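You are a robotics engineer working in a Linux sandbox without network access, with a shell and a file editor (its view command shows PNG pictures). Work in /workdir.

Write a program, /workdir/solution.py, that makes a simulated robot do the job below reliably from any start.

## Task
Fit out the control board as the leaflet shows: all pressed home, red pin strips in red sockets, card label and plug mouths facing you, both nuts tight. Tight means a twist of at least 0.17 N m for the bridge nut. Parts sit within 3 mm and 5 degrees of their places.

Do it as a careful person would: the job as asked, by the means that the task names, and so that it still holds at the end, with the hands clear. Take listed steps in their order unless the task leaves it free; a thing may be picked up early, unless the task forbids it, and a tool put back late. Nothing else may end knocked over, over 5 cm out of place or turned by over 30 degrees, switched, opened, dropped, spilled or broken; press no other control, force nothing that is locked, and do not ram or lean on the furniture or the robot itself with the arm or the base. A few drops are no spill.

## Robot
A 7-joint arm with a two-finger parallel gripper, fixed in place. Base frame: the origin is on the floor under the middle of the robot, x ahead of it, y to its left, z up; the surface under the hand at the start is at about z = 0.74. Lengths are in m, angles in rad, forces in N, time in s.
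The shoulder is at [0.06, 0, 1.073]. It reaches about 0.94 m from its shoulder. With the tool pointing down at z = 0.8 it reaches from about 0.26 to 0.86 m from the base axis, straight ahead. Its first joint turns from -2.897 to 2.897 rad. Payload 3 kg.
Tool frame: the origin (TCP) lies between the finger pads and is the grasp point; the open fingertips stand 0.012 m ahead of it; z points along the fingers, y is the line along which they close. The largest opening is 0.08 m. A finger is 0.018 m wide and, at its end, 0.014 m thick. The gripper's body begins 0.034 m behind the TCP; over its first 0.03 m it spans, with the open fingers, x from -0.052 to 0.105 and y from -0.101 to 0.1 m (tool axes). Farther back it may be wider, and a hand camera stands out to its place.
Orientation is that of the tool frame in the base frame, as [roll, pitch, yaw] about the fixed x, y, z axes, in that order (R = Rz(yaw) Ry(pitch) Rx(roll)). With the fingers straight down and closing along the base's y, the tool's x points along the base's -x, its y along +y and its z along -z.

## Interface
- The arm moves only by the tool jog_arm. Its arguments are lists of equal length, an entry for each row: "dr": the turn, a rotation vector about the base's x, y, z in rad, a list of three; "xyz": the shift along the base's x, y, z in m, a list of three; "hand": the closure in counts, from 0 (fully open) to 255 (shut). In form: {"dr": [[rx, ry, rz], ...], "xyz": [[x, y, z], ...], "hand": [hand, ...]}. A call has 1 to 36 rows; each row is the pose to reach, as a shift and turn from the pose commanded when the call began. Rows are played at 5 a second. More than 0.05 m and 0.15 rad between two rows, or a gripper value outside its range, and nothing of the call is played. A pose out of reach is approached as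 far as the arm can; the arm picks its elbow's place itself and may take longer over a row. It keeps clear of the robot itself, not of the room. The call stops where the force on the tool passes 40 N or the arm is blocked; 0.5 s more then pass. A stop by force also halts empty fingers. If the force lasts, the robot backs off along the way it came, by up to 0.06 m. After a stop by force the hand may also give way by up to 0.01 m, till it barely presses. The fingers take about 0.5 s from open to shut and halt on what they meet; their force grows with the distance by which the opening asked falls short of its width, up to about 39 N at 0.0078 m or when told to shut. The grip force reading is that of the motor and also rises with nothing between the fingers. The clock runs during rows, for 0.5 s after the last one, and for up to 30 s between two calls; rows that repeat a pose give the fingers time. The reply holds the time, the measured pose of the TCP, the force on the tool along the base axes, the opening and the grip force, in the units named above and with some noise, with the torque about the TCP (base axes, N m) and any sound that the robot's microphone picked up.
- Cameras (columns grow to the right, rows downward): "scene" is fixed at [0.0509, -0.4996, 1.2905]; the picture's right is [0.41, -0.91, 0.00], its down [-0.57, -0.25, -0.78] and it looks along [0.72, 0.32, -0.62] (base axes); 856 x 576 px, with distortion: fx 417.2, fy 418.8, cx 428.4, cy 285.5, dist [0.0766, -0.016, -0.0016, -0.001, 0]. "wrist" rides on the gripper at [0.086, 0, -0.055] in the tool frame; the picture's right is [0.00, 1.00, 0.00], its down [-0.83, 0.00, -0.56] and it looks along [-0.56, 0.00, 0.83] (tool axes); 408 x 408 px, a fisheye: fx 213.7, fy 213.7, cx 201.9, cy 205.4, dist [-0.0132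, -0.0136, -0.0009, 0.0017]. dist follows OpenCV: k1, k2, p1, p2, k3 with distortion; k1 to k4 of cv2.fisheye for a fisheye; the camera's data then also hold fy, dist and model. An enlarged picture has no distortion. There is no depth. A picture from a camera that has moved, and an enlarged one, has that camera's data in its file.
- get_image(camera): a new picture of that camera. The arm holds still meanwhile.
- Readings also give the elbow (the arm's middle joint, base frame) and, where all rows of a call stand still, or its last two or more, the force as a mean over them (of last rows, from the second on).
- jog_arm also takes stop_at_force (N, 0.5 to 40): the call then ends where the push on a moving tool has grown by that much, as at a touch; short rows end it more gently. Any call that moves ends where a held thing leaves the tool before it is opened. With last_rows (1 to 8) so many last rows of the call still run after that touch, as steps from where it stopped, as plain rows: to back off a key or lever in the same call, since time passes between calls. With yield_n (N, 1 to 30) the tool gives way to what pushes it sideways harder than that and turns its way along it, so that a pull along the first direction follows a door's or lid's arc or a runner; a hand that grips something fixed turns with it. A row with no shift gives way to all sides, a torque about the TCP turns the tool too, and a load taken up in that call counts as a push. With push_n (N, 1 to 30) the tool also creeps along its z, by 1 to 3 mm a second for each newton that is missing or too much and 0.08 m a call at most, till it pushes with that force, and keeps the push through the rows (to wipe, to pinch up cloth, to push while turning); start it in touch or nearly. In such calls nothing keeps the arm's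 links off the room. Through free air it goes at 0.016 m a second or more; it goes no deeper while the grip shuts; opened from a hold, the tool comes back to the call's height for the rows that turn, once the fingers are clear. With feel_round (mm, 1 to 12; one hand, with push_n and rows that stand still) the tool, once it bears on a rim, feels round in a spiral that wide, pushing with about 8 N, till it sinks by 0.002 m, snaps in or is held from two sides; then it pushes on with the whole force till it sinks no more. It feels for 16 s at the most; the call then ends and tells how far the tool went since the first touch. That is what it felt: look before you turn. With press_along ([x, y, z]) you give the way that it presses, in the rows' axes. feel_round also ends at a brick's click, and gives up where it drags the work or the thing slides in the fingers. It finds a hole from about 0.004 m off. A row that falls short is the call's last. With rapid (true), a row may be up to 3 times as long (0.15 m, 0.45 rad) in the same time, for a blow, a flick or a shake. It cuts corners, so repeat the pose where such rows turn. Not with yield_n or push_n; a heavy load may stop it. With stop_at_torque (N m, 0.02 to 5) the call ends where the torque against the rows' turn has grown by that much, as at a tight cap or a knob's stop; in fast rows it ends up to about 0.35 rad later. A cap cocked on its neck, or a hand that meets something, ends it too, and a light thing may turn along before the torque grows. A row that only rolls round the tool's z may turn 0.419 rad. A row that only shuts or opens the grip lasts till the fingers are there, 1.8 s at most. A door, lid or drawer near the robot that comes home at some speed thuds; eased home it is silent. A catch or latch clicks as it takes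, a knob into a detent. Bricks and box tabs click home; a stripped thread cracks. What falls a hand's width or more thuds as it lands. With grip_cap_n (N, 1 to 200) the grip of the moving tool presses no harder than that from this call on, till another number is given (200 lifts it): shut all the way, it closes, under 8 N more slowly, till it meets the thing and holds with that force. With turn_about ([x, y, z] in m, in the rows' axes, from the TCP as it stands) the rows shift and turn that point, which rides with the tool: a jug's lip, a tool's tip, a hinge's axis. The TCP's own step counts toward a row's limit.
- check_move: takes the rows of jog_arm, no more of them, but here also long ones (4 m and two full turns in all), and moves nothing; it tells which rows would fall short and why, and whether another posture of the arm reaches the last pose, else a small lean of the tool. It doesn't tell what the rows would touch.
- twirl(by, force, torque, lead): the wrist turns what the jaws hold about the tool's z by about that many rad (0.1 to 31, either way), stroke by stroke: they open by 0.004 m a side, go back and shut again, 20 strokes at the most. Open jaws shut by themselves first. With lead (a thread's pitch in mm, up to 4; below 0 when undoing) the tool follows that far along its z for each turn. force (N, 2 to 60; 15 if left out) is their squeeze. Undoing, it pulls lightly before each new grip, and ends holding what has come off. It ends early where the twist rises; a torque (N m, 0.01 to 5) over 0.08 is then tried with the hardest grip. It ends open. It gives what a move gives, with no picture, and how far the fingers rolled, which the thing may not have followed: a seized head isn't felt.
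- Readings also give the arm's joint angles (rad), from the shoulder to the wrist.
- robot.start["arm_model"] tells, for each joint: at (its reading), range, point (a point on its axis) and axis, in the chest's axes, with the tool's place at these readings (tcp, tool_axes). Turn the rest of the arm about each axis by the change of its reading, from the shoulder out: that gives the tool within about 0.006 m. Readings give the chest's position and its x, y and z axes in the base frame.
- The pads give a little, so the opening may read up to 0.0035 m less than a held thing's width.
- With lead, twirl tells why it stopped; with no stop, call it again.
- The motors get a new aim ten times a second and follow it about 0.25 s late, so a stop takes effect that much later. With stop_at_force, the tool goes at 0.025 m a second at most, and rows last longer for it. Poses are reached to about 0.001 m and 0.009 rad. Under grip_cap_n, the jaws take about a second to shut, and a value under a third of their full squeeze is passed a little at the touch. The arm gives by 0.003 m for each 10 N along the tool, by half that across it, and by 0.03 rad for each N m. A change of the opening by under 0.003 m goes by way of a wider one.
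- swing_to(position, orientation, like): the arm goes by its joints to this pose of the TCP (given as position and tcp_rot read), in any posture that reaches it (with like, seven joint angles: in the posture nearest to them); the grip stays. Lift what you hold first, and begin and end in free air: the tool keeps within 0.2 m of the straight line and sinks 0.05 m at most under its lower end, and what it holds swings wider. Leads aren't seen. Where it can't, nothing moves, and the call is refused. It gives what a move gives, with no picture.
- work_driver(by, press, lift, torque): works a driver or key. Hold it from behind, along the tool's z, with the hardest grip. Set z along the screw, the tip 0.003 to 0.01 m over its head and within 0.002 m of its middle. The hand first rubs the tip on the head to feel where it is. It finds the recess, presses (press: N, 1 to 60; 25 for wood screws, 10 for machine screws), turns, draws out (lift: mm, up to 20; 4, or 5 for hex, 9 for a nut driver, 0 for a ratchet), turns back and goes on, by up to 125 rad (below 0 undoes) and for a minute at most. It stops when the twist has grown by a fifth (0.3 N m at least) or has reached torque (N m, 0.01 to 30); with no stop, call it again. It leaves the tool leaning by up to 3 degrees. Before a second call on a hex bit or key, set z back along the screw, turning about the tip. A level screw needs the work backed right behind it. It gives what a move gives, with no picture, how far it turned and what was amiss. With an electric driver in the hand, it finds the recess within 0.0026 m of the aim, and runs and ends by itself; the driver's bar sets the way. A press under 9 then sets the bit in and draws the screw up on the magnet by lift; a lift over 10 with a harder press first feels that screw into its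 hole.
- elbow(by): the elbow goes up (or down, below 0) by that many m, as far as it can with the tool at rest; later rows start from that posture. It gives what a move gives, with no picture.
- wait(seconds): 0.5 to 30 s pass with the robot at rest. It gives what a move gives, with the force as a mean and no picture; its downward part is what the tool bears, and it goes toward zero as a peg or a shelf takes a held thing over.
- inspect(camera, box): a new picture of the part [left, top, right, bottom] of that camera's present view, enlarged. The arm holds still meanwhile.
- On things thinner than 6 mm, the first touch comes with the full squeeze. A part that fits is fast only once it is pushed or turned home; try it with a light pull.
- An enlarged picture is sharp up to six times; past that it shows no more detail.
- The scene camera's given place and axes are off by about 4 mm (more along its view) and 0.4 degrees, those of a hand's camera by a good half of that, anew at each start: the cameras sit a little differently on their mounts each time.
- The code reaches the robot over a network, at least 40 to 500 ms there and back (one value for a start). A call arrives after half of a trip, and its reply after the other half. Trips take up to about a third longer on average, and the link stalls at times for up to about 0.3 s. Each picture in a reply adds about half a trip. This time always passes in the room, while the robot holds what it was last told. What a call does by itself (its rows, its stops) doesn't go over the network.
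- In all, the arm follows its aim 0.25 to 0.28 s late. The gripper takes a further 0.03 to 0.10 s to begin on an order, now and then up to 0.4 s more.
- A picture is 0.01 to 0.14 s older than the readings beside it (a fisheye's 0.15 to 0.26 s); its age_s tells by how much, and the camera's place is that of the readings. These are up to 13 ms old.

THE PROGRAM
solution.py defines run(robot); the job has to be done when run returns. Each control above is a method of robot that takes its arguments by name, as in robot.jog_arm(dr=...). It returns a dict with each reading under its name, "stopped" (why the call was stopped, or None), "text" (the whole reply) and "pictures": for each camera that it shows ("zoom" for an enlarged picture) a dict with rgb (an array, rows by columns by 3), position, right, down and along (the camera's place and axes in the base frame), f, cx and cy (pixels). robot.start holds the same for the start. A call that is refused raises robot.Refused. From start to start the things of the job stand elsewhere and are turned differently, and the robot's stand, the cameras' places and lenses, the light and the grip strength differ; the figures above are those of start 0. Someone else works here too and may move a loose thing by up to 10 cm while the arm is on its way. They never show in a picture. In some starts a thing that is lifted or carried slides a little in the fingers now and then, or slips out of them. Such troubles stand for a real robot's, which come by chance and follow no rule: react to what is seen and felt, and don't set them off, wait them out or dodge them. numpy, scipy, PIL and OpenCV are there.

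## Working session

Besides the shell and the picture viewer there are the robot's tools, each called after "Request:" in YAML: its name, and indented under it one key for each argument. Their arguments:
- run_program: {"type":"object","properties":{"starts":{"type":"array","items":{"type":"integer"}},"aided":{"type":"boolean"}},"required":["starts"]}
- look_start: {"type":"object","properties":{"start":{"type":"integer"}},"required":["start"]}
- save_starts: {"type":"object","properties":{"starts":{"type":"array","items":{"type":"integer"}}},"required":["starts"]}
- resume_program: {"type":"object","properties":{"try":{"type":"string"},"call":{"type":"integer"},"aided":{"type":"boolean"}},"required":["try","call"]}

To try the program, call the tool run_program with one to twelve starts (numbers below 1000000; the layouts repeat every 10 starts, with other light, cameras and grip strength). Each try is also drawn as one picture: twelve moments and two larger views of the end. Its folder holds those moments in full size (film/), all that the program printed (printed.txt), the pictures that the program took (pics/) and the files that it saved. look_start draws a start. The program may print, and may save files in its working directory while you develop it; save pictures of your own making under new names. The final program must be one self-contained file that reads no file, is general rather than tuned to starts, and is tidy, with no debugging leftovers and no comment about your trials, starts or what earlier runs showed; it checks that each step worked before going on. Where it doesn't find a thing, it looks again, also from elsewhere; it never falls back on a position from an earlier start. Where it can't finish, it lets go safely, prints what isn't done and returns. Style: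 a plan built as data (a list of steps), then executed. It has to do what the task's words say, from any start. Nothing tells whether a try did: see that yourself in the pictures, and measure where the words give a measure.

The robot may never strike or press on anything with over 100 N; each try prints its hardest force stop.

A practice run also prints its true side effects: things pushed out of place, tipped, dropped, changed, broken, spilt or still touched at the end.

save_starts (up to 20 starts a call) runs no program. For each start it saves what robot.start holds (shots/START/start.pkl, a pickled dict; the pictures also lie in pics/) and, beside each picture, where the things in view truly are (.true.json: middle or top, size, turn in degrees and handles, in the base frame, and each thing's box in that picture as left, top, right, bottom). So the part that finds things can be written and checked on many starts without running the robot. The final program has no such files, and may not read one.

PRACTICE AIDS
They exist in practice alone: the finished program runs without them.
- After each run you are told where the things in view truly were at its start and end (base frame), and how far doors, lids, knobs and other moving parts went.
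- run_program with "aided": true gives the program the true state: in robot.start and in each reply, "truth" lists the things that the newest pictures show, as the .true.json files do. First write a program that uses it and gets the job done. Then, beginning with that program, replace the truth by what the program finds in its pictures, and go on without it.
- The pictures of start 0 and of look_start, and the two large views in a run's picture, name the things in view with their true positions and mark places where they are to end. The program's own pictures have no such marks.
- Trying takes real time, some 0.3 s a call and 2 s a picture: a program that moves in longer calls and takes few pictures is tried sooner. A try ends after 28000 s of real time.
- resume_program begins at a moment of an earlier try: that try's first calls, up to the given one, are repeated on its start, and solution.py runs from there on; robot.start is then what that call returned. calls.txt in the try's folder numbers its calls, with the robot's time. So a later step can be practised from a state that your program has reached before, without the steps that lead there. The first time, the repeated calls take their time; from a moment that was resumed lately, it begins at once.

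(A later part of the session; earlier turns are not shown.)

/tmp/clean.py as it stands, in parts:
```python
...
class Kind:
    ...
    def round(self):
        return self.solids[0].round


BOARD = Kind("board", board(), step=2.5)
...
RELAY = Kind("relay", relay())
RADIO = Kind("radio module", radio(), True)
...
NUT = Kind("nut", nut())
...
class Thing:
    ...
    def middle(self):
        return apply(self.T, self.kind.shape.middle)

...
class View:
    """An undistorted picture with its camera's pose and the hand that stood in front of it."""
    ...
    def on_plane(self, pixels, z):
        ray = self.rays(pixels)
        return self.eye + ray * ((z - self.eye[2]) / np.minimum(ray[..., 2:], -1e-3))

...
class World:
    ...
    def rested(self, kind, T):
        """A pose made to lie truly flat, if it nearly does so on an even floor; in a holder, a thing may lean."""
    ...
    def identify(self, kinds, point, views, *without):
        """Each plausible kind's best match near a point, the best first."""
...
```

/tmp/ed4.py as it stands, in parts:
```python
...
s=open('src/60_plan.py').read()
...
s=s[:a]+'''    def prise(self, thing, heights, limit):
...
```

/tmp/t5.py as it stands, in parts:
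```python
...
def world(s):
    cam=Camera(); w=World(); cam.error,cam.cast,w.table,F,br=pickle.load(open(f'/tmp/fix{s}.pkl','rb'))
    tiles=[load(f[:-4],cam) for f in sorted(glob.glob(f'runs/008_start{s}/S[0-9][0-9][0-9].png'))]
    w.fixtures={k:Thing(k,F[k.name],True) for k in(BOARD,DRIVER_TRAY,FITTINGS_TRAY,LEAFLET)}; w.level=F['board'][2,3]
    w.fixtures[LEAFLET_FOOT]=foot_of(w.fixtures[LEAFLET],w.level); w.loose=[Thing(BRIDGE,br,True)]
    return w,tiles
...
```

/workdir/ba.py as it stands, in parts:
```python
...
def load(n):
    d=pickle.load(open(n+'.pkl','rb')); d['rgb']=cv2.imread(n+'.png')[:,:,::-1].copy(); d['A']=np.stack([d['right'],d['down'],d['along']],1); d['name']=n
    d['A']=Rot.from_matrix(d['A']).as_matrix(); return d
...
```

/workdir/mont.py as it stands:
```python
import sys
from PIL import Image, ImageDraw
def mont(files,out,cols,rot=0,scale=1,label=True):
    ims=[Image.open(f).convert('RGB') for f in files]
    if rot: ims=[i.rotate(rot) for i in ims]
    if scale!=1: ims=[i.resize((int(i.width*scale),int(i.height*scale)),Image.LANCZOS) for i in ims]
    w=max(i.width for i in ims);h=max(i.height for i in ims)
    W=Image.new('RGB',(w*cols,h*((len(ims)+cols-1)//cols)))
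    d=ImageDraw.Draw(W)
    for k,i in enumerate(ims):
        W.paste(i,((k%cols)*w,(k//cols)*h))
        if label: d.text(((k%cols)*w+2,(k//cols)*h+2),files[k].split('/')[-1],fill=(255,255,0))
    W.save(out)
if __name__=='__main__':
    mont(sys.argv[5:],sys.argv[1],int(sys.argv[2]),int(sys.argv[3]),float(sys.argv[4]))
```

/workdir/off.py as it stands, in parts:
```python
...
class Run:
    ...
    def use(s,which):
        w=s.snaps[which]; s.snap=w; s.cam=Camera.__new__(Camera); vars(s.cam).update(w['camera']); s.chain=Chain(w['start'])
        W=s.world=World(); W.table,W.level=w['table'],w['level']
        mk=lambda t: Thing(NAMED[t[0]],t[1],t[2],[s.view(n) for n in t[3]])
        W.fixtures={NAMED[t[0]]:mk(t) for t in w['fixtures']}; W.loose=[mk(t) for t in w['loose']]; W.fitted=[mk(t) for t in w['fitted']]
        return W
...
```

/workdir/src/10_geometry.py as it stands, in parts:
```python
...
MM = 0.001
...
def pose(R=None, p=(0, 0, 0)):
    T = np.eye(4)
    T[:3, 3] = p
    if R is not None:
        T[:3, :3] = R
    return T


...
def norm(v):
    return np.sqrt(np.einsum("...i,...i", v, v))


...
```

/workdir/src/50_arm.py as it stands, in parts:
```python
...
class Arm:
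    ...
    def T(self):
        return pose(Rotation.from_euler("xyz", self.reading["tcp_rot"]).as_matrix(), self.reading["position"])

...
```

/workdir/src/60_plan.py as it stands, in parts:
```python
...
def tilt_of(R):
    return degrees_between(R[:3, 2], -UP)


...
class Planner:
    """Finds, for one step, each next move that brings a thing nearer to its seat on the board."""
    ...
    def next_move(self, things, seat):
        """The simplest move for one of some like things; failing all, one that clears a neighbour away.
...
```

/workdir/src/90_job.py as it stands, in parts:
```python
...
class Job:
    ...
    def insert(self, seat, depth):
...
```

```bash
cd /workdir; cat > /tmp/r139.py <<'E'
import sys; sys.path.insert(0,'/workdir')
from off import *
import json
from PIL import Image
r=Run('037_start129')
k=next(i for i,s in enumerate(r.snaps) if any(t[0]=='memory card' for t in s['fitted']))
W=r.use(k); r.cam.error=r.cam.error*0
def pic(n):
    f=f'/workdir/runs/041_start139/pics/{n}_zoom'
    d=json.load(open(f+'.json')); d['rgb']=np.array(Image.open(f+'.png').convert('RGB'))
    return View(d,r.cam,0.08)
W.loose=[t for t in W.loose if t.kind is not RADIO]
print([(t.kind.name,t.middle.round(3)) for t in W.loose])
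seat=W.fixtures[BOARD].T@pose(p=np.array([55,-42,14.3])*MM)
np.set_printoptions(precision=3,suppress=True)
for a,b in ((1027,1030),(1051,1054),(1073,1076),(1142,1145),(1370,1373),(1393,1396)):
    views=[pic(a),pic(b)]
    c=[v.on_plane(np.array([204,204.]),W.level+.009) for v in views]
    p=np.mean(c,0)
    ms=W.identify({RADIO,RELAY,NUT},p,views)
    kind,m=ms[0]
    th=Thing(kind,W.rested(kind,m.T),True,views)
    print(a,kind.name,'good',m.good,round(m.edges,2),'mid',th.middle,'tilt',round(th.tilt,1),'raw tilt',round(Thing(kind,m.T).tilt,1),'down',-th.T[2,:3])
    W.loose.append(th)
    P=Planner(W,r.chain); t=time.time(); mv=P.next_move([th],seat)
    print('  ',P.chosen[-1][0].__name__,P.chosen[-1][1],mv.way,round(mv.cost,2),'goal down',-mv.goal[2,:3],'tool tilt',tilt_of(mv.start@mv.pinch.G),tilt_of(mv.goal@mv.pinch.G),'goal',mv.goal[:3,3],round(time.time()-t,1))
    W.loose.remove(th)
E
python /tmp/r139.py
```

```text
[('fan bridge', array([0.469, 0.402, 0.747])), ('nut', array([ 0.731, -0.184,  0.75 ])), ('nut', array([ 0.386, -0.231,  0.746])), ('relay', array([ 0.508, -0.131,  0.755]))]
Traceback (most recent call last):
  File "/tmp/r139.py", line 20, in <module>
    ms=W.identify({RADIO,RELAY,NUT},p,views)
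  File "/workdir/dev.py", line 24, in new
    f(self, r, *a, **k); return r
    ~^^^^^^^^^^^^^^^^^^
  File "/workdir/dev.py", line 45, in _
    log('identify', np.round(point * 1000 - [0, 0, 740]), [v.n for v in views], *['%s %s %s;' % (kd.name, fmtm(m), fmt(m.T) if i == 0 else '') for i, (kd, m) in enumerate(r[:2])])
                                                           ^^^
AttributeError: 'View' object has no attribute 'n'
```

```bash
cd /workdir; sed -i 's/    return View(d,r.cam,0.08)/    v=View(d,r.cam,0.08); v.n=n; return v/' /tmp/r139.py; python /tmp/r139.py 2>&1 | cut -c1-250
```

```text
[('fan bridge', array([0.469, 0.402, 0.747])), ('nut', array([ 0.731, -0.184,  0.75 ])), ('nut', array([ 0.386, -0.231,  0.746])), ('relay', array([ 0.508, -0.131,  0.755]))]
   0.0   2.4 p0 identify [444.   5.   9.] [1027, 1030] radio module s387 e0.93 c0.88 l567 d83 (457.7 -1.2 14.3|-113.3 -0.7 89.7);
1027 radio module good True 0.93 mid [ 0.45  -0.001  0.75 ] tilt 113.4 raw tilt 113.3 down [0.    0.918 0.397]
   0.0  21.4 p0 MOVE table radio module (457.7 -1.1 12.8|-113.4 0.0 89.7) -> [458.  -0.] [x y-0 p1>y-0 p1 a27 w26.0 o36.0 c3.3]
   restage 30 table 3.28 goal down [-0.     0.918  0.397] tool tilt 0.592870526539243 0.5928798011214882 goal [ 0.458 -0.     0.753] 19.2
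   0.0  22.0 p0 identify [449.   4.   9.] [1051, 1054] radio module s360 e0.96 c0.88 l499 d66 (460.8 -0.5 14.2|-113.8 0.4 89.7);
1051 radio module good True 0.96 mid [ 0.453 -0.     0.75 ] tilt 113.4 raw tilt 113.8 down [-0.     0.918  0.397]
   0.0  40.8 p0 MOVE table radio module (460.8 -0.5 12.8|-113.4 -0.0 89.7) -> [458.  -0.] [x y-0 p1>y-0 p1 a27 w26.0 o36.0 c3.3]
   restage 30 table 3.28 goal down [0.    0.918 0.397] tool tilt 0.5928705340577194 0.5927959428402265 goal [ 0.458 -0.     0.753] 19.0
   0.0  41.3 p0 identify [449.   4.   9.] [1073, 1076] radio module s348 e0.96 c0.88 l476 d66 (459.5 -0.9 14.2|-113.9 0.4 89.0);
1073 radio module good True 0.96 mid [ 0.452 -0.001  0.75 ] tilt 113.4 raw tilt 113.9 down [-0.     0.918  0.397]
   0.0  60.0 p0 MOVE table radio module (459.5 -0.9 12.8|-113.4 -0.0 89.0) -> [458.  -0.] [x y-1 p1>y-1 p1 a27 w26.0 o36.0 c3.3]
   restage 30 table 3.28 goal down [0.    0.918 0.397] tool tilt 0.5928705341105884 0.5927816887049614 goal [ 0.458 -0.     0.753] 18.8
   0.0  60.5 p0 identify [448.  -3.   9.] [1142, 1145] radio module s362 e0.97 c0.87 l498 d64 (459.0 -2.1 14.5|-113.9 -0.2 89.3);
1142 radio module good True 0.97 mid [ 0.451 -0.002  0.75 ] tilt 113.4 raw tilt 113.9 down [0.    0.918 0.397]
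   0.0  78.1 p0 MOVE table radio module (459.0 -2.1 12.8|-113.4 0.0 89.3) -> [458.  -0.] [x y-1 p1>y-1 p1 a27 w26.0 o36.0 c3.3]
   restage 30 table 3.28 goal down [-0.     0.918  0.397] tool tilt 0.5928705385509772 0.5927646342530642 goal [ 0.458 -0.     0.753] 17.6
   0.0  78.7 p0 identify [449.  -3.   9.] [1370, 1373] radio module s353 e0.97 c0.86 l480 d62 (461.1 -1.4 14.6|-114.2 -0.0 90.7);
1370 radio module good True 0.97 mid [ 0.454 -0.002  0.75 ] tilt 113.4 raw tilt 114.2 down [0.    0.918 0.397]
   0.0  94.9 p0 MOVE table radio module (461.1 -1.4 12.8|-113.4 0.0 90.7) -> [458.   0.] [x y1 p1>y1 p1 a27 w26.0 o36.0 c3.3]
   restage 30 table 3.28 goal down [-0.     0.918  0.397] tool tilt 0.5928705262908812 0.5927567328137379 goal [0.458 0.    0.753] 16.2
   0.0  95.5 p0 identify [448.   3.   9.] [1393, 1396] radio module s358 e0.94 c0.88 l511 d66 (460.4 -0.2 14.2|-113.6 0.4 90.9);
1393 radio module good True 0.94 mid [ 0.453 -0.     0.75 ] tilt 113.4 raw tilt 113.6 down [-0.     0.918  0.397]
   0.0 113.7 p0 MOVE table radio module (460.4 -0.2 12.8|-113.4 -0.0 90.9) -> [458.   0.] [x y1 p1>y1 p1 a27 w26.0 o36.0 c3.3]
   restage 30 table 3.28 goal down [0.    0.918 0.397] tool tilt 0.5928705315624213 0.5928309546621726 goal [0.458 0.    0.753] 18.3
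```

```bash
cd /workdir; grep -h "MOVE.*radio" runs/03[5-7]_start*/log.txt | cut -c1-170 | head -50; cat > /tmp/s2.py <<'E'
import sys; sys.path.insert(0,'/workdir')
from off import *
np.set_printoptions(precision=3,suppress=True)
for n in ('037_start122','037_start129','036_start110'):
    r=Run(n,0); c=r.chain
    print(n,c.points[1],c.stretch,c.wrist,'table',r.world.table, 'max reach',c.stretch+norm(c.wrist))
    for p in ([.797,.583,.747],[.736,.571,.751],[.972,.298,.751],[.881,.336,.751]): print('  ',p,norm(p-c.points[1]))
E
python /tmp/s2.py; cat runs/041_start142/printed.txt
```

```text
1520.3  65.9 p164 MOVE table radio module (732.5 -418.7 0.0|0.0 0.0 -137.8) -> [440.   0.] [y y42 p-0>y12 p0 a90 w14.0 o30.5 c2.5]
1564.8  66.4 p167 MOVE socket radio module (439.2 1.4 0.0|0.0 0.0 -167.8) -> [603.   8.] [y y-168 p0>y-92 p0 a90 w14.0 o30.5 c0.0]
1706.4  78.4 p203 MOVE table radio module (543.2 -145.2 3.9|-0.0 -0.0 116.8) -> [380. 320.] [y y117 p-0>y-3 p0 a90 w14.0 o30.5 c2.4]
1761.5  79.6 p207 MOVE socket radio module (378.7 319.6 -0.1|0.0 -0.0 -3.2) -> [602.  51.] [y y-3 p-0>y-95 p0 a90 w14.0 o30.5 c0.0]
1891.8 106.0 p229 MOVE table radio module (633.0 -475.5 -0.2|0.0 0.0 4.0) -> [440.  80.] [y y4 p0>y4 p-0 a90 w14.0 o30.5 c2.4]
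1942.6 107.3 p233 MOVE socket radio module (440.8 77.7 -0.2|0.0 -0.0 4.1) -> [631. -60.] [y y4 p-0>y-86 p0 a90 w14.0 o30.5 c0.0]
1864.3  60.8 p203 MOVE table radio module (478.3 -390.0 -0.2|-0.0 -0.0 -71.5) -> [480.  10.] [y y-71 p-0>y-11 p0 a90 w14.0 o30.5 c2.5]
1919.7  61.9 p207 MOVE socket radio module (480.6 9.6 -0.2|-0.0 -0.0 -11.5) -> [642.  -4.] [y y-12 p-0>y-90 p0 a90 w14.0 o30.5 c0.0]
1667.1  55.0 p170 MOVE table radio module (513.2 -235.4 4.1|-0.0 0.0 103.3) -> [ 370. -330.] [y y103 p0>y13 p-0 a90 w14.0 o30.5 c2.5]
1718.9  56.0 p174 MOVE socket radio module (370.0 -329.7 0.1|0.0 -0.0 13.6) -> [577. -71.] [y y14 p-0>y3 p0 a90 w14.0 o30.5 c0.0]
2399.0 122.2 p474 MOVE table radio module (541.9 -381.6 16.6|180.0 0.0 157.4) -> [ 393. -300.] [y y157 p42>y-0 p-14 a40 w20.4 o30.5 c6.6]
2455.1 123.4 p477 MOVE table radio module (409.1 -299.7 16.6|180.0 -0.0 -0.1) -> [ 393. -300.] [y y-0 p30>y0 p-26 a55 w20.4 o30.5 c5.9]
2496.6 124.6 p480 MOVE table radio module (409.9 -300.0 16.6|-180.0 -0.0 0.6) -> [ 393. -300.] [y y1 p30>y0 p-26 a55 w20.4 o30.5 c5.9]
2538.1 125.7 p483 MOVE table radio module (409.4 -301.2 16.6|-180.0 -0.0 0.1) -> [ 400. -300.] [y y0 p-0>y0 p0 a54 w20.4 o30.5 c2.3]
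2571.7 126.9 p486 MOVE table radio module (400.0 -300.8 16.6|-180.0 -0.0 -0.1) -> [ 393. -300.] [y y-0 p30>y0 p-26 a55 w20.4 o30.5 c5.9]
2613.0 128.1 p489 MOVE table radio module (409.6 -300.1 16.6|-180.0 -0.0 0.2) -> [ 393. -300.] [y y0 p30>y-0 p-26 a55 w20.4 o30.5 c5.9]
2654.0 129.1 p492 MOVE table radio module (409.5 -300.6 16.6|-180.0 -0.0 -0.5) -> [ 393. -300.] [y y-0 p30>y-0 p-26 a55 w20.4 o30.5 c5.9]
2696.7 130.2 p495 MOVE table radio module (407.9 -300.6 16.6|-180.0 -0.0 -0.2) -> [ 400. -300.] [y y-0 p-0>y-0 p0 a54 w20.4 o30.5 c2.3]
2734.1 131.4 p498 MOVE table radio module (400.8 -301.0 16.6|-180.0 -0.0 0.0) -> [ 393. -300.] [y y0 p30>y-0 p-26 a55 w20.4 o30.5 c5.9]
2777.6 132.6 p501 MOVE table radio module (408.8 -299.7 16.6|-180.0 -0.0 -0.2) -> [ 393. -300.] [y y-0 p30>y0 p-26 a55 w20.4 o30.5 c5.9]
2818.8 133.8 p504 MOVE table radio module (409.4 -300.8 16.6|-180.0 -0.0 -0.2) -> [ 393. -300.] [y y-0 p30>y-0 p-26 a55 w20.4 o30.5 c5.9]
2860.4 135.2 p507 MOVE table radio module (407.5 -299.7 16.6|-180.0 -0.0 -0.3) -> [ 400. -300.] [y y-0 p-0>y-0 p0 a54 w20.4 o30.5 c2.3]
2895.6 136.3 p510 MOVE table radio module (400.7 -301.0 16.6|-180.0 0.0 -0.2) -> [ 393. -300.] [y y180 p30>y-0 p-26 a55 w20.4 o30.5 c5.9]
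2944.8 137.5 p513 MOVE table radio module (408.1 -300.0 16.6|-180.0 0.0 -180.0) -> [ 393. -300.] [y y0 p30>y0 p-26 a55 w20.4 o30.5 c5.9]
2986.0 138.8 p516 MOVE table radio module (408.4 -299.8 16.6|-180.0 0.0 -179.3) -> [ 393. -300.] [y y1 p30>y0 p-26 a55 w20.4 o30.5 c5.9]
3030.1 140.2 p519 MOVE table radio module (409.0 -299.6 16.6|-180.0 0.0 179.1) -> [ 400. -300.] [y y-1 p-0>y-1 p0 a54 w20.4 o30.5 c2.3]
3063.9 141.4 p522 MOVE table radio module (399.8 -300.0 16.6|-180.0 0.0 179.6) -> [ 393. -300.] [y y-0 p30>y-0 p-26 a55 w20.4 o30.5 c5.9]
3104.7 142.5 p525 MOVE table radio module (407.8 -300.8 16.6|-180.0 -0.0 179.8) -> [ 393. -300.] [y y180 p30>y-0 p-26 a55 w20.4 o30.5 c5.9]
3155.2 143.7 p528 MOVE table radio module (409.5 -299.8 16.6|-180.0 -0.0 -0.4) -> [ 393. -300.] [y y-0 p30>y-0 p-26 a55 w20.4 o30.5 c5.9]
3198.1 145.2 p531 MOVE table radio module (408.2 -299.9 16.6|-180.0 -0.0 -0.3) -> [ 400. -300.] [y y-0 p-0>y-0 p0 a54 w20.4 o30.5 c2.3]
1698.8  57.1 p233 MOVE table radio module (410.0 -73.9 0.0|-0.0 0.0 152.5) -> [ 400. -300.] [y y152 p0>y2 p-0 a90 w14.0 o30.5 c2.4]
1751.8  58.1 p237 MOVE socket radio module (400.9 -301.5 0.0|0.0 -0.0 2.4) -> [595.  35.] [y y2 p-0>y-86 p-0 a90 w14.0 o30.5 c0.0]
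1692.2  75.7 p217 MOVE table radio module (745.9 -379.5 12.8|113.4 -0.0 -4.5) -> [443.   1.] [x y-94 p-1>y-4 p-1 a28 w26.0 o36.0 c3.3]
1752.2  93.2 p220 MOVE table radio module (443.3 0.3 12.8|113.4 -0.0 85.6) -> [450.  -3.] [x y-4 p53>y90 p-36 a20 w26.0 o36.0 c14.0]
1822.5  94.2 p223 MOVE socket radio module (450.7 -6.7 -0.1|-0.0 -0.0 -179.9) -> [619.  -7.] [y y-180 p-0>y-90 p0 a90 w14.0 o30.5 c0.0]
1904.1 101.4 p251 MOVE socket radio module (450.7 -7.1 -0.1|-0.0 0.0 -179.4) -> [619.  -7.] [y y-179 p0>y-90 p0 a90 w14.0 o30.5 c0.0]
1545.3  41.7 p167 MOVE socket radio module (522.8 99.4 -0.1|-0.0 -0.0 -159.1) -> [617. -46.] [y y-159 p-0>y-86 p0 a90 w14.0 o30.5 c0.0]
1911.8  92.6 p260 MOVE socket radio module (542.9 -145.2 4.1|0.0 0.0 117.0) -> [602.  51.] [y y117 p0>y-95 p0 a90 w14.0 o30.5 c0.0]
2131.8  68.9 p288 MOVE socket radio module (632.8 -474.5 0.0|0.0 -0.0 4.1) -> [630. -59.] [y y4 p-0>y-87 p0 a90 w14.0 o30.5 c0.0]
2034.9  72.2 p281 MOVE socket radio module (478.6 -390.4 0.1|-0.0 -0.0 -71.6) -> [644.  -5.] [y y-72 p-0>y-89 p0 a90 w14.0 o30.5 c0.0]
1558.2  48.9 p167 MOVE socket radio module (732.0 -327.7 4.1|0.0 0.0 -91.1) -> [706. 106.] [y y-91 p0>y88 p-0 a90 w14.0 o30.5 c0.0]
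1941.0  94.9 p280 MOVE socket radio module (512.5 -235.8 4.1|-0.0 -0.0 104.1) -> [577. -72.] [y y104 p-0>y3 p-0 a90 w14.0 o30.5 c0.0]
1519.4  50.0 p212 MOVE socket radio module (544.6 -177.9 4.0|0.0 -0.0 -163.7) -> [515.  36.] [y y16 p0>y14 p-0 a90 w14.0 o30.5 c0.0]
2039.6  85.0 p286 MOVE table radio module (746.5 -380.3 12.8|113.4 -0.0 -4.2) -> [443.   1.] [x y-94 p-1>y-4 p-1 a28 w26.0 o36.0 c3.3]
2095.2  98.2 p289 MOVE table radio module (441.1 -0.8 12.8|113.4 0.0 86.0) -> [450.  -3.] [x y-4 p53>y90 p-36 a20 w26.0 o36.0 c14.0]
2161.6  98.9 p292 MOVE socket radio module (451.1 -3.2 -0.1|-0.0 -0.0 -179.4) -> [620.  -7.] [y y-179 p-0>y-90 p-0 a90 w14.0 o30.5 c0.0]
1622.1  62.3 p154 MOVE socket radio module (732.2 -419.2 0.1|0.0 -0.0 -137.7) -> [602.   8.] [y y42 p0>y88 p-0 a90 w14.0 o30.5 c0.0]
1694.4  53.9 p200 MOVE socket radio module (543.3 -144.9 3.8|-0.0 0.0 116.9) -> [602.  51.] [y y117 p0>y-95 p-0 a90 w14.0 o30.5 c0.0]
1641.9  52.7 p211 MOVE socket radio module (632.9 -475.7 -0.1|-0.0 0.0 3.7) -> [631. -60.] [y y4 p0>y-86 p0 a90 w14.0 o30.5 c0.0]
1684.5  60.1 p207 MOVE socket radio module (478.1 -389.9 0.1|-0.0 -0.0 -71.3) -> [642.  -4.] [y y-71 p-0>y-90 p0 a90 w14.0 o30.5 c0.0]
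037_start122 [0.06  0.    1.073] 0.7163800434339892 [ 0.087 -0.012 -0.207] table [[ 0.237 -0.582]
 [ 0.237  0.771]
 [ 1.02   0.771]
 [ 1.02  -0.582]] max reach 0.9412964778630639
   [0.797, 0.583, 0.747] 0.9945973238331179
   [0.736, 0.571, 0.751] 0.9415958860232981
   [0.972, 0.298, 0.751] 1.0119781206014287
   [0.881, 0.336, 0.751] 0.943665773765267
037_start129 [ 0.06  -0.     1.073] 0.716462768264536 [ 0.084  0.027 -0.207] table [[ 1.026 -0.633]
 [ 0.24  -0.633]
 [ 0.24   0.726]
 [ 1.026  0.726]] max reach 0.9413821315928188
   [0.797, 0.583, 0.747] 0.9946044590690312
   [0.736, 0.571, 0.751] 0.9416026922221494
   [0.972, 0.298, 0.751] 1.011951001778248
   [0.881, 0.336, 0.751] 0.9436416851750457
036_start110 [0.06  0.    1.073] 0.7163506998959273 [ 0.086  0.017 -0.207] table [[ 0.234 -0.678]
 [ 0.234  0.681]
 [ 1.023  0.681]
 [ 1.023 -0.678]] max reach 0.9412633273760223
   [0.797, 0.583, 0.747] 0.9946199324365061
   [0.736, 0.571, 0.751] 0.9416138327361169
   [0.972, 0.298, 0.751] 1.012011664952534
   [0.881, 0.336, 0.751] 0.9436930698060677
blue driver: the blue driver isn't where it was
blue driver: not in sight
blue driver: not in sight
blue driver: not in sight
blue driver: not in sight
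blue driver: not in sight
Not done: blue driver, gold driver, gold driver, red fuse, blue fuse, yellow fuse, plug, plug, plug, memory stick, memory card, radio module, relay, fan bridge, nut, nut
```

View /workdir/runs/041_start142/film.png

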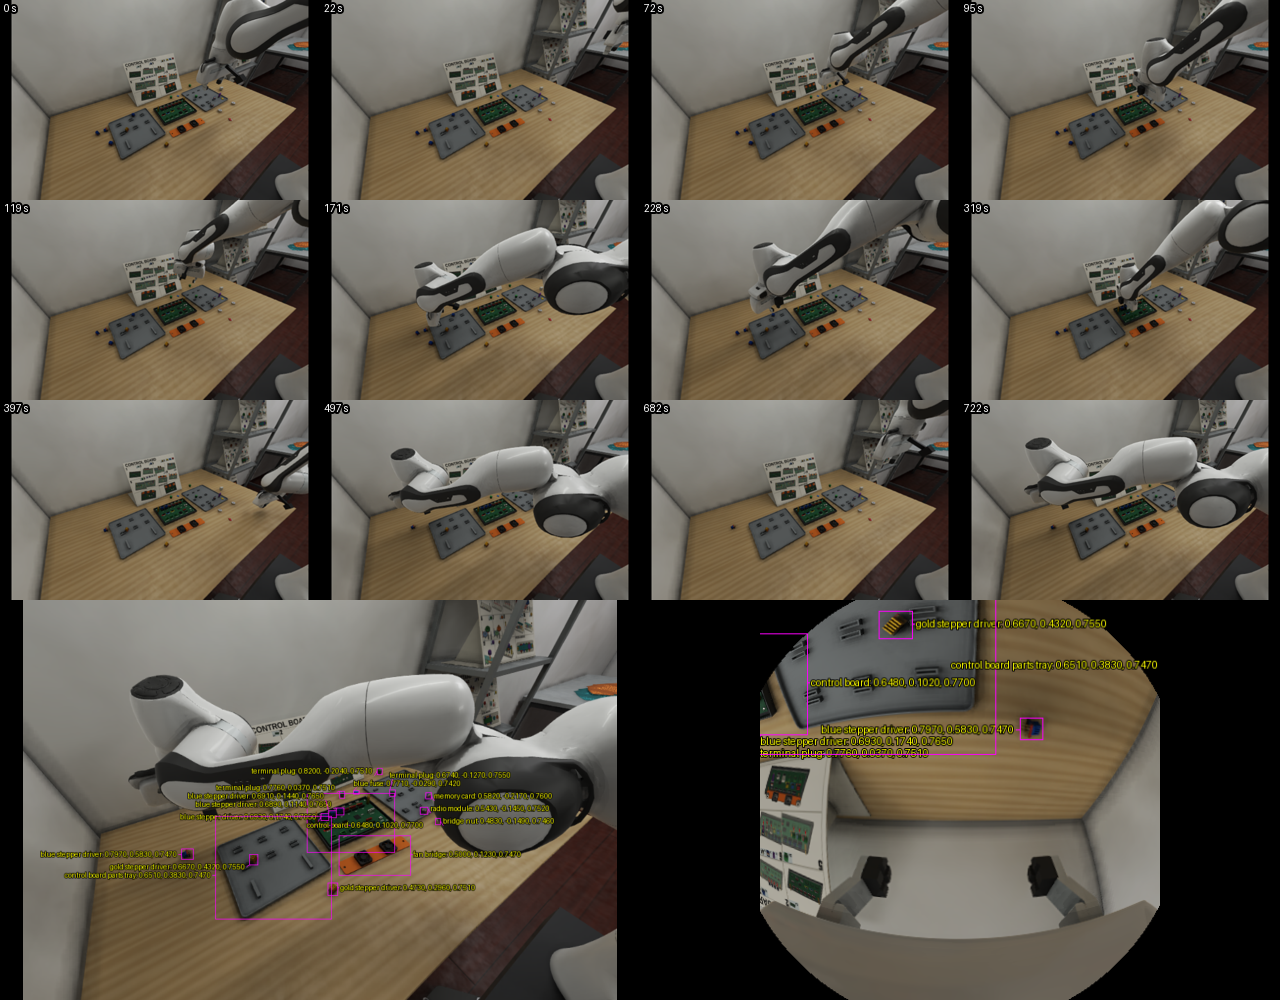

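```bash
cd /workdir; sed -n 835,912p runs/041_start139/calls.txt | awk '{printf "%s %s %s | ", $1,$2,$4}'; echo; P=runs/041_start142/pics; ls $P | grep png | sort -n | tail -42 | tr '\n' ' '; python mont.py /tmp/m1.png 7 0 0.4 $(ls $P/*.png | sort -t/ -k4 -n | tail -7); grep -n "def bridge" -A7 src/20_models.py; grep -n "def box" -A16 src/30_view.py; grep -n "^POST\|POST,\|TRAY_FLOOR" src/20_models.py | head; cat t_a.py | head -30; cat mk.sh; grep -n "MOVE" -B6 -A6 dev.py | cut -c1-220
```

```text
835 1550.5 jog_arm | 836 1550.6 inspect | 837 1554.0 jog_arm | 838 1556.6 jog_arm | 839 1556.7 inspect | 840 1558.2 jog_arm | 841 1561.6 jog_arm | 842 1562.8 jog_arm | 843 1567.2 jog_arm | 844 1569.5 jog_arm | 845 1572.2 jog_arm | 846 1577.2 jog_arm | 847 1579.8 swing_to | 848 1581.0 jog_arm | 849 1583.4 jog_arm | 850 1586.8 jog_arm | 851 1589.0 jog_arm | 852 1590.3 jog_arm | 853 1591.5 jog_arm | 854 1592.9 jog_arm | 855 1595.5 jog_arm | 856 1598.9 jog_arm | 857 1600.5 jog_arm | 858 1600.6 inspect | 859 1603.4 jog_arm | 860 1605.2 jog_arm | 861 1605.3 inspect | 862 1625.3 jog_arm | 863 1626.9 jog_arm | 864 1627.0 inspect | 865 1628.5 jog_arm | 866 1632.1 jog_arm | 867 1633.3 jog_arm | 868 1634.7 jog_arm | 869 1637.1 jog_arm | 870 1639.9 jog_arm | 871 1641.3 jog_arm | 872 1642.5 jog_arm | 873 1645.8 jog_arm | 874 1648.1 jog_arm | 875 1649.3 jog_arm | 876 1650.5 jog_arm | 877 1651.8 jog_arm | 878 1654.5 jog_arm | 879 1656.3 jog_arm | 880 1657.5 jog_arm | 881 1657.6 inspect | 882 1659.6 jog_arm | 883 1660.6 jog_arm | 884 1660.7 inspect | 885 1679.7 jog_arm | 886 1681.3 jog_arm | 887 1681.3 inspect | 888 1682.8 jog_arm | 889 1686.4 jog_arm | 890 1687.6 jog_arm | 891 1689.0 jog_arm | 892 1691.4 jog_arm | 893 1694.2 jog_arm | 894 1695.6 jog_arm | 895 1696.8 jog_arm | 896 1700.2 jog_arm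 | 897 1701.8 jog_arm | 898 1703.0 jog_arm | 899 1705.4 jog_arm | 900 1707.2 jog_arm | 901 1708.6 jog_arm | 902 1709.8 jog_arm | 903 1713.2 jog_arm | 904 1715.4 jog_arm | 905 1716.6 jog_arm | 906 1718.1 jog_arm | 907 1720.7 jog_arm | 908 1723.3 jog_arm | 909 1726.9 jog_arm | 910 1728.5 swing_to | 911 1729.7 jog_arm | 912 1730.7 jog_arm | 
482_zoom.png 483_zoom.png 488_wrist.png 489_zoom.png 490_zoom.png 491_zoom.png 492_zoom.png 495_wrist.png 496_zoom.png 497_zoom.png 500_wrist.png 501_zoom.png 502_zoom.png 508_wrist.png 509_zoom.png 510_zoom.png 513_zoom.png 518_wrist.png 519_zoom.png 520_zoom.png 521_zoom.png 522_zoom.png 528_wrist.png 529_zoom.png 530_zoom.png 531_zoom.png 532_zoom.png 537_wrist.png 538_zoom.png 539_zoom.png 540_zoom.png 541_zoom.png 544_wrist.png 545_zoom.png 546_zoom.png 549_wrist.png 550_zoom.png 551_zoom.png 554_wrist.png 555_zoom.png 556_zoom.png 559_zoom.png 59:def bridge():
60-    solids = [box("orange", 0, 0, 232, 44, 0, 4.3)]
61-    for s in SIDES:
62-        solids += [box("black", 45 * s, 0, 39.7, 39.7, 4.3, 14.4), disc("any", POST * s, 0, 6.2, 4.3, 4.3)]
63-    return solids
64-
65-
66-def board():
55:    def box(self, tool, point, radius):
56-        """The part of the fisheye picture that holds a ball."""
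57-        local = apply(inverse(tool @ self.mount), point)
58-        centre = cv2.fisheye.distortPoints((local[:2] / local[2]).reshape(1, 1, 2), self.lens, self.dist).ravel()
59-        half = np.clip(self.lens[0, 0] * radius / norm(local), 30, 150)
60-        centre = np.clip(centre, half, self.size - half - 1)
61-        return [*(centre - half).tolist(), *(centre + half).tolist()]
62-
63-    def undistorted(self, picture, f=200, size=560):
64-        pinhole = np.array([[f, 0, size / 2], [0, f, size / 2], [0, 0, 1]])
65-        maps = cv2.fisheye.initUndistortRectifyMap(self.lens, self.dist, np.eye(3), pinhole, (size, size), cv2.CV_32FC1)
66-        return dict(picture, rgb=cv2.remap(picture["rgb"], *maps, cv2.INTER_LINEAR), f=f, cx=size / 2, cy=size / 2)
67-
68-
69-class View:
70-    """An undistorted picture with its camera's pose and the hand that stood in front of it."""
71-
9:DECK, POST, SHOULDER, STUD = 12, 106, 42.5, 60
10:TRAY_FLOOR, HOLDER_TOP = 4, 12.5
86:    solids = [box("grey", 0, 0, 244, 244, 0, TRAY_FLOOR)]
90:        solids += [box("grey", x, y, wide, deep, TRAY_FLOOR, top), box("any", x, y, wide - 4.3, deep - 4.4, top, top)]
91:    return solids + [box("grey", x, -70, 8, 52, TRAY_FLOOR, 14) for x in rails]
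DEV['limit'] = 3700; DEV['step_limit'] = 900
#!/bin/bash
cd /workdir && cat src/[0-9]*.py dev.py hooks.py "$@" > solution.py && python -c "import solution" && echo built
61-def showmove(m):
62-    if m is None: return 'NONE'
63-    W0 = m.start @ m.pinch.G; W1 = m.goal @ m.pinch.G; p = lambda W: np.degrees(np.arcsin(W[2, 0]))
64-    return '%s %s %s -> %s [%s y%.0f p%.0f>y%.0f p%.0f a%.0f w%.1f o%.1f c%.1f]' % (m.way, m.thing.kind.name, fmt(m.thing.T), np.round(m.goal[:2, 3] * 1000), 'xyz'[np.abs(m.pinch.G[:3, 1]).argmax()], wrapped(yaw_of(W0
65-@after(Planner, 'next_move')
66-def _(self, r, things, seat):
67:    log('MOVE', showmove(r))
68-    if not DEV.get('offline'): snapshot(self.world, 'move')
69-_match = match
70-def match(*a, **k):
71-    DEV['m'] = _match(*a, **k); DEV['ms'] = DEV.get('ms', [])[-8:] + [DEV['m']]; return DEV['m']
72-def wrap(cls, name, note):
73-    old = getattr(cls, name)
```

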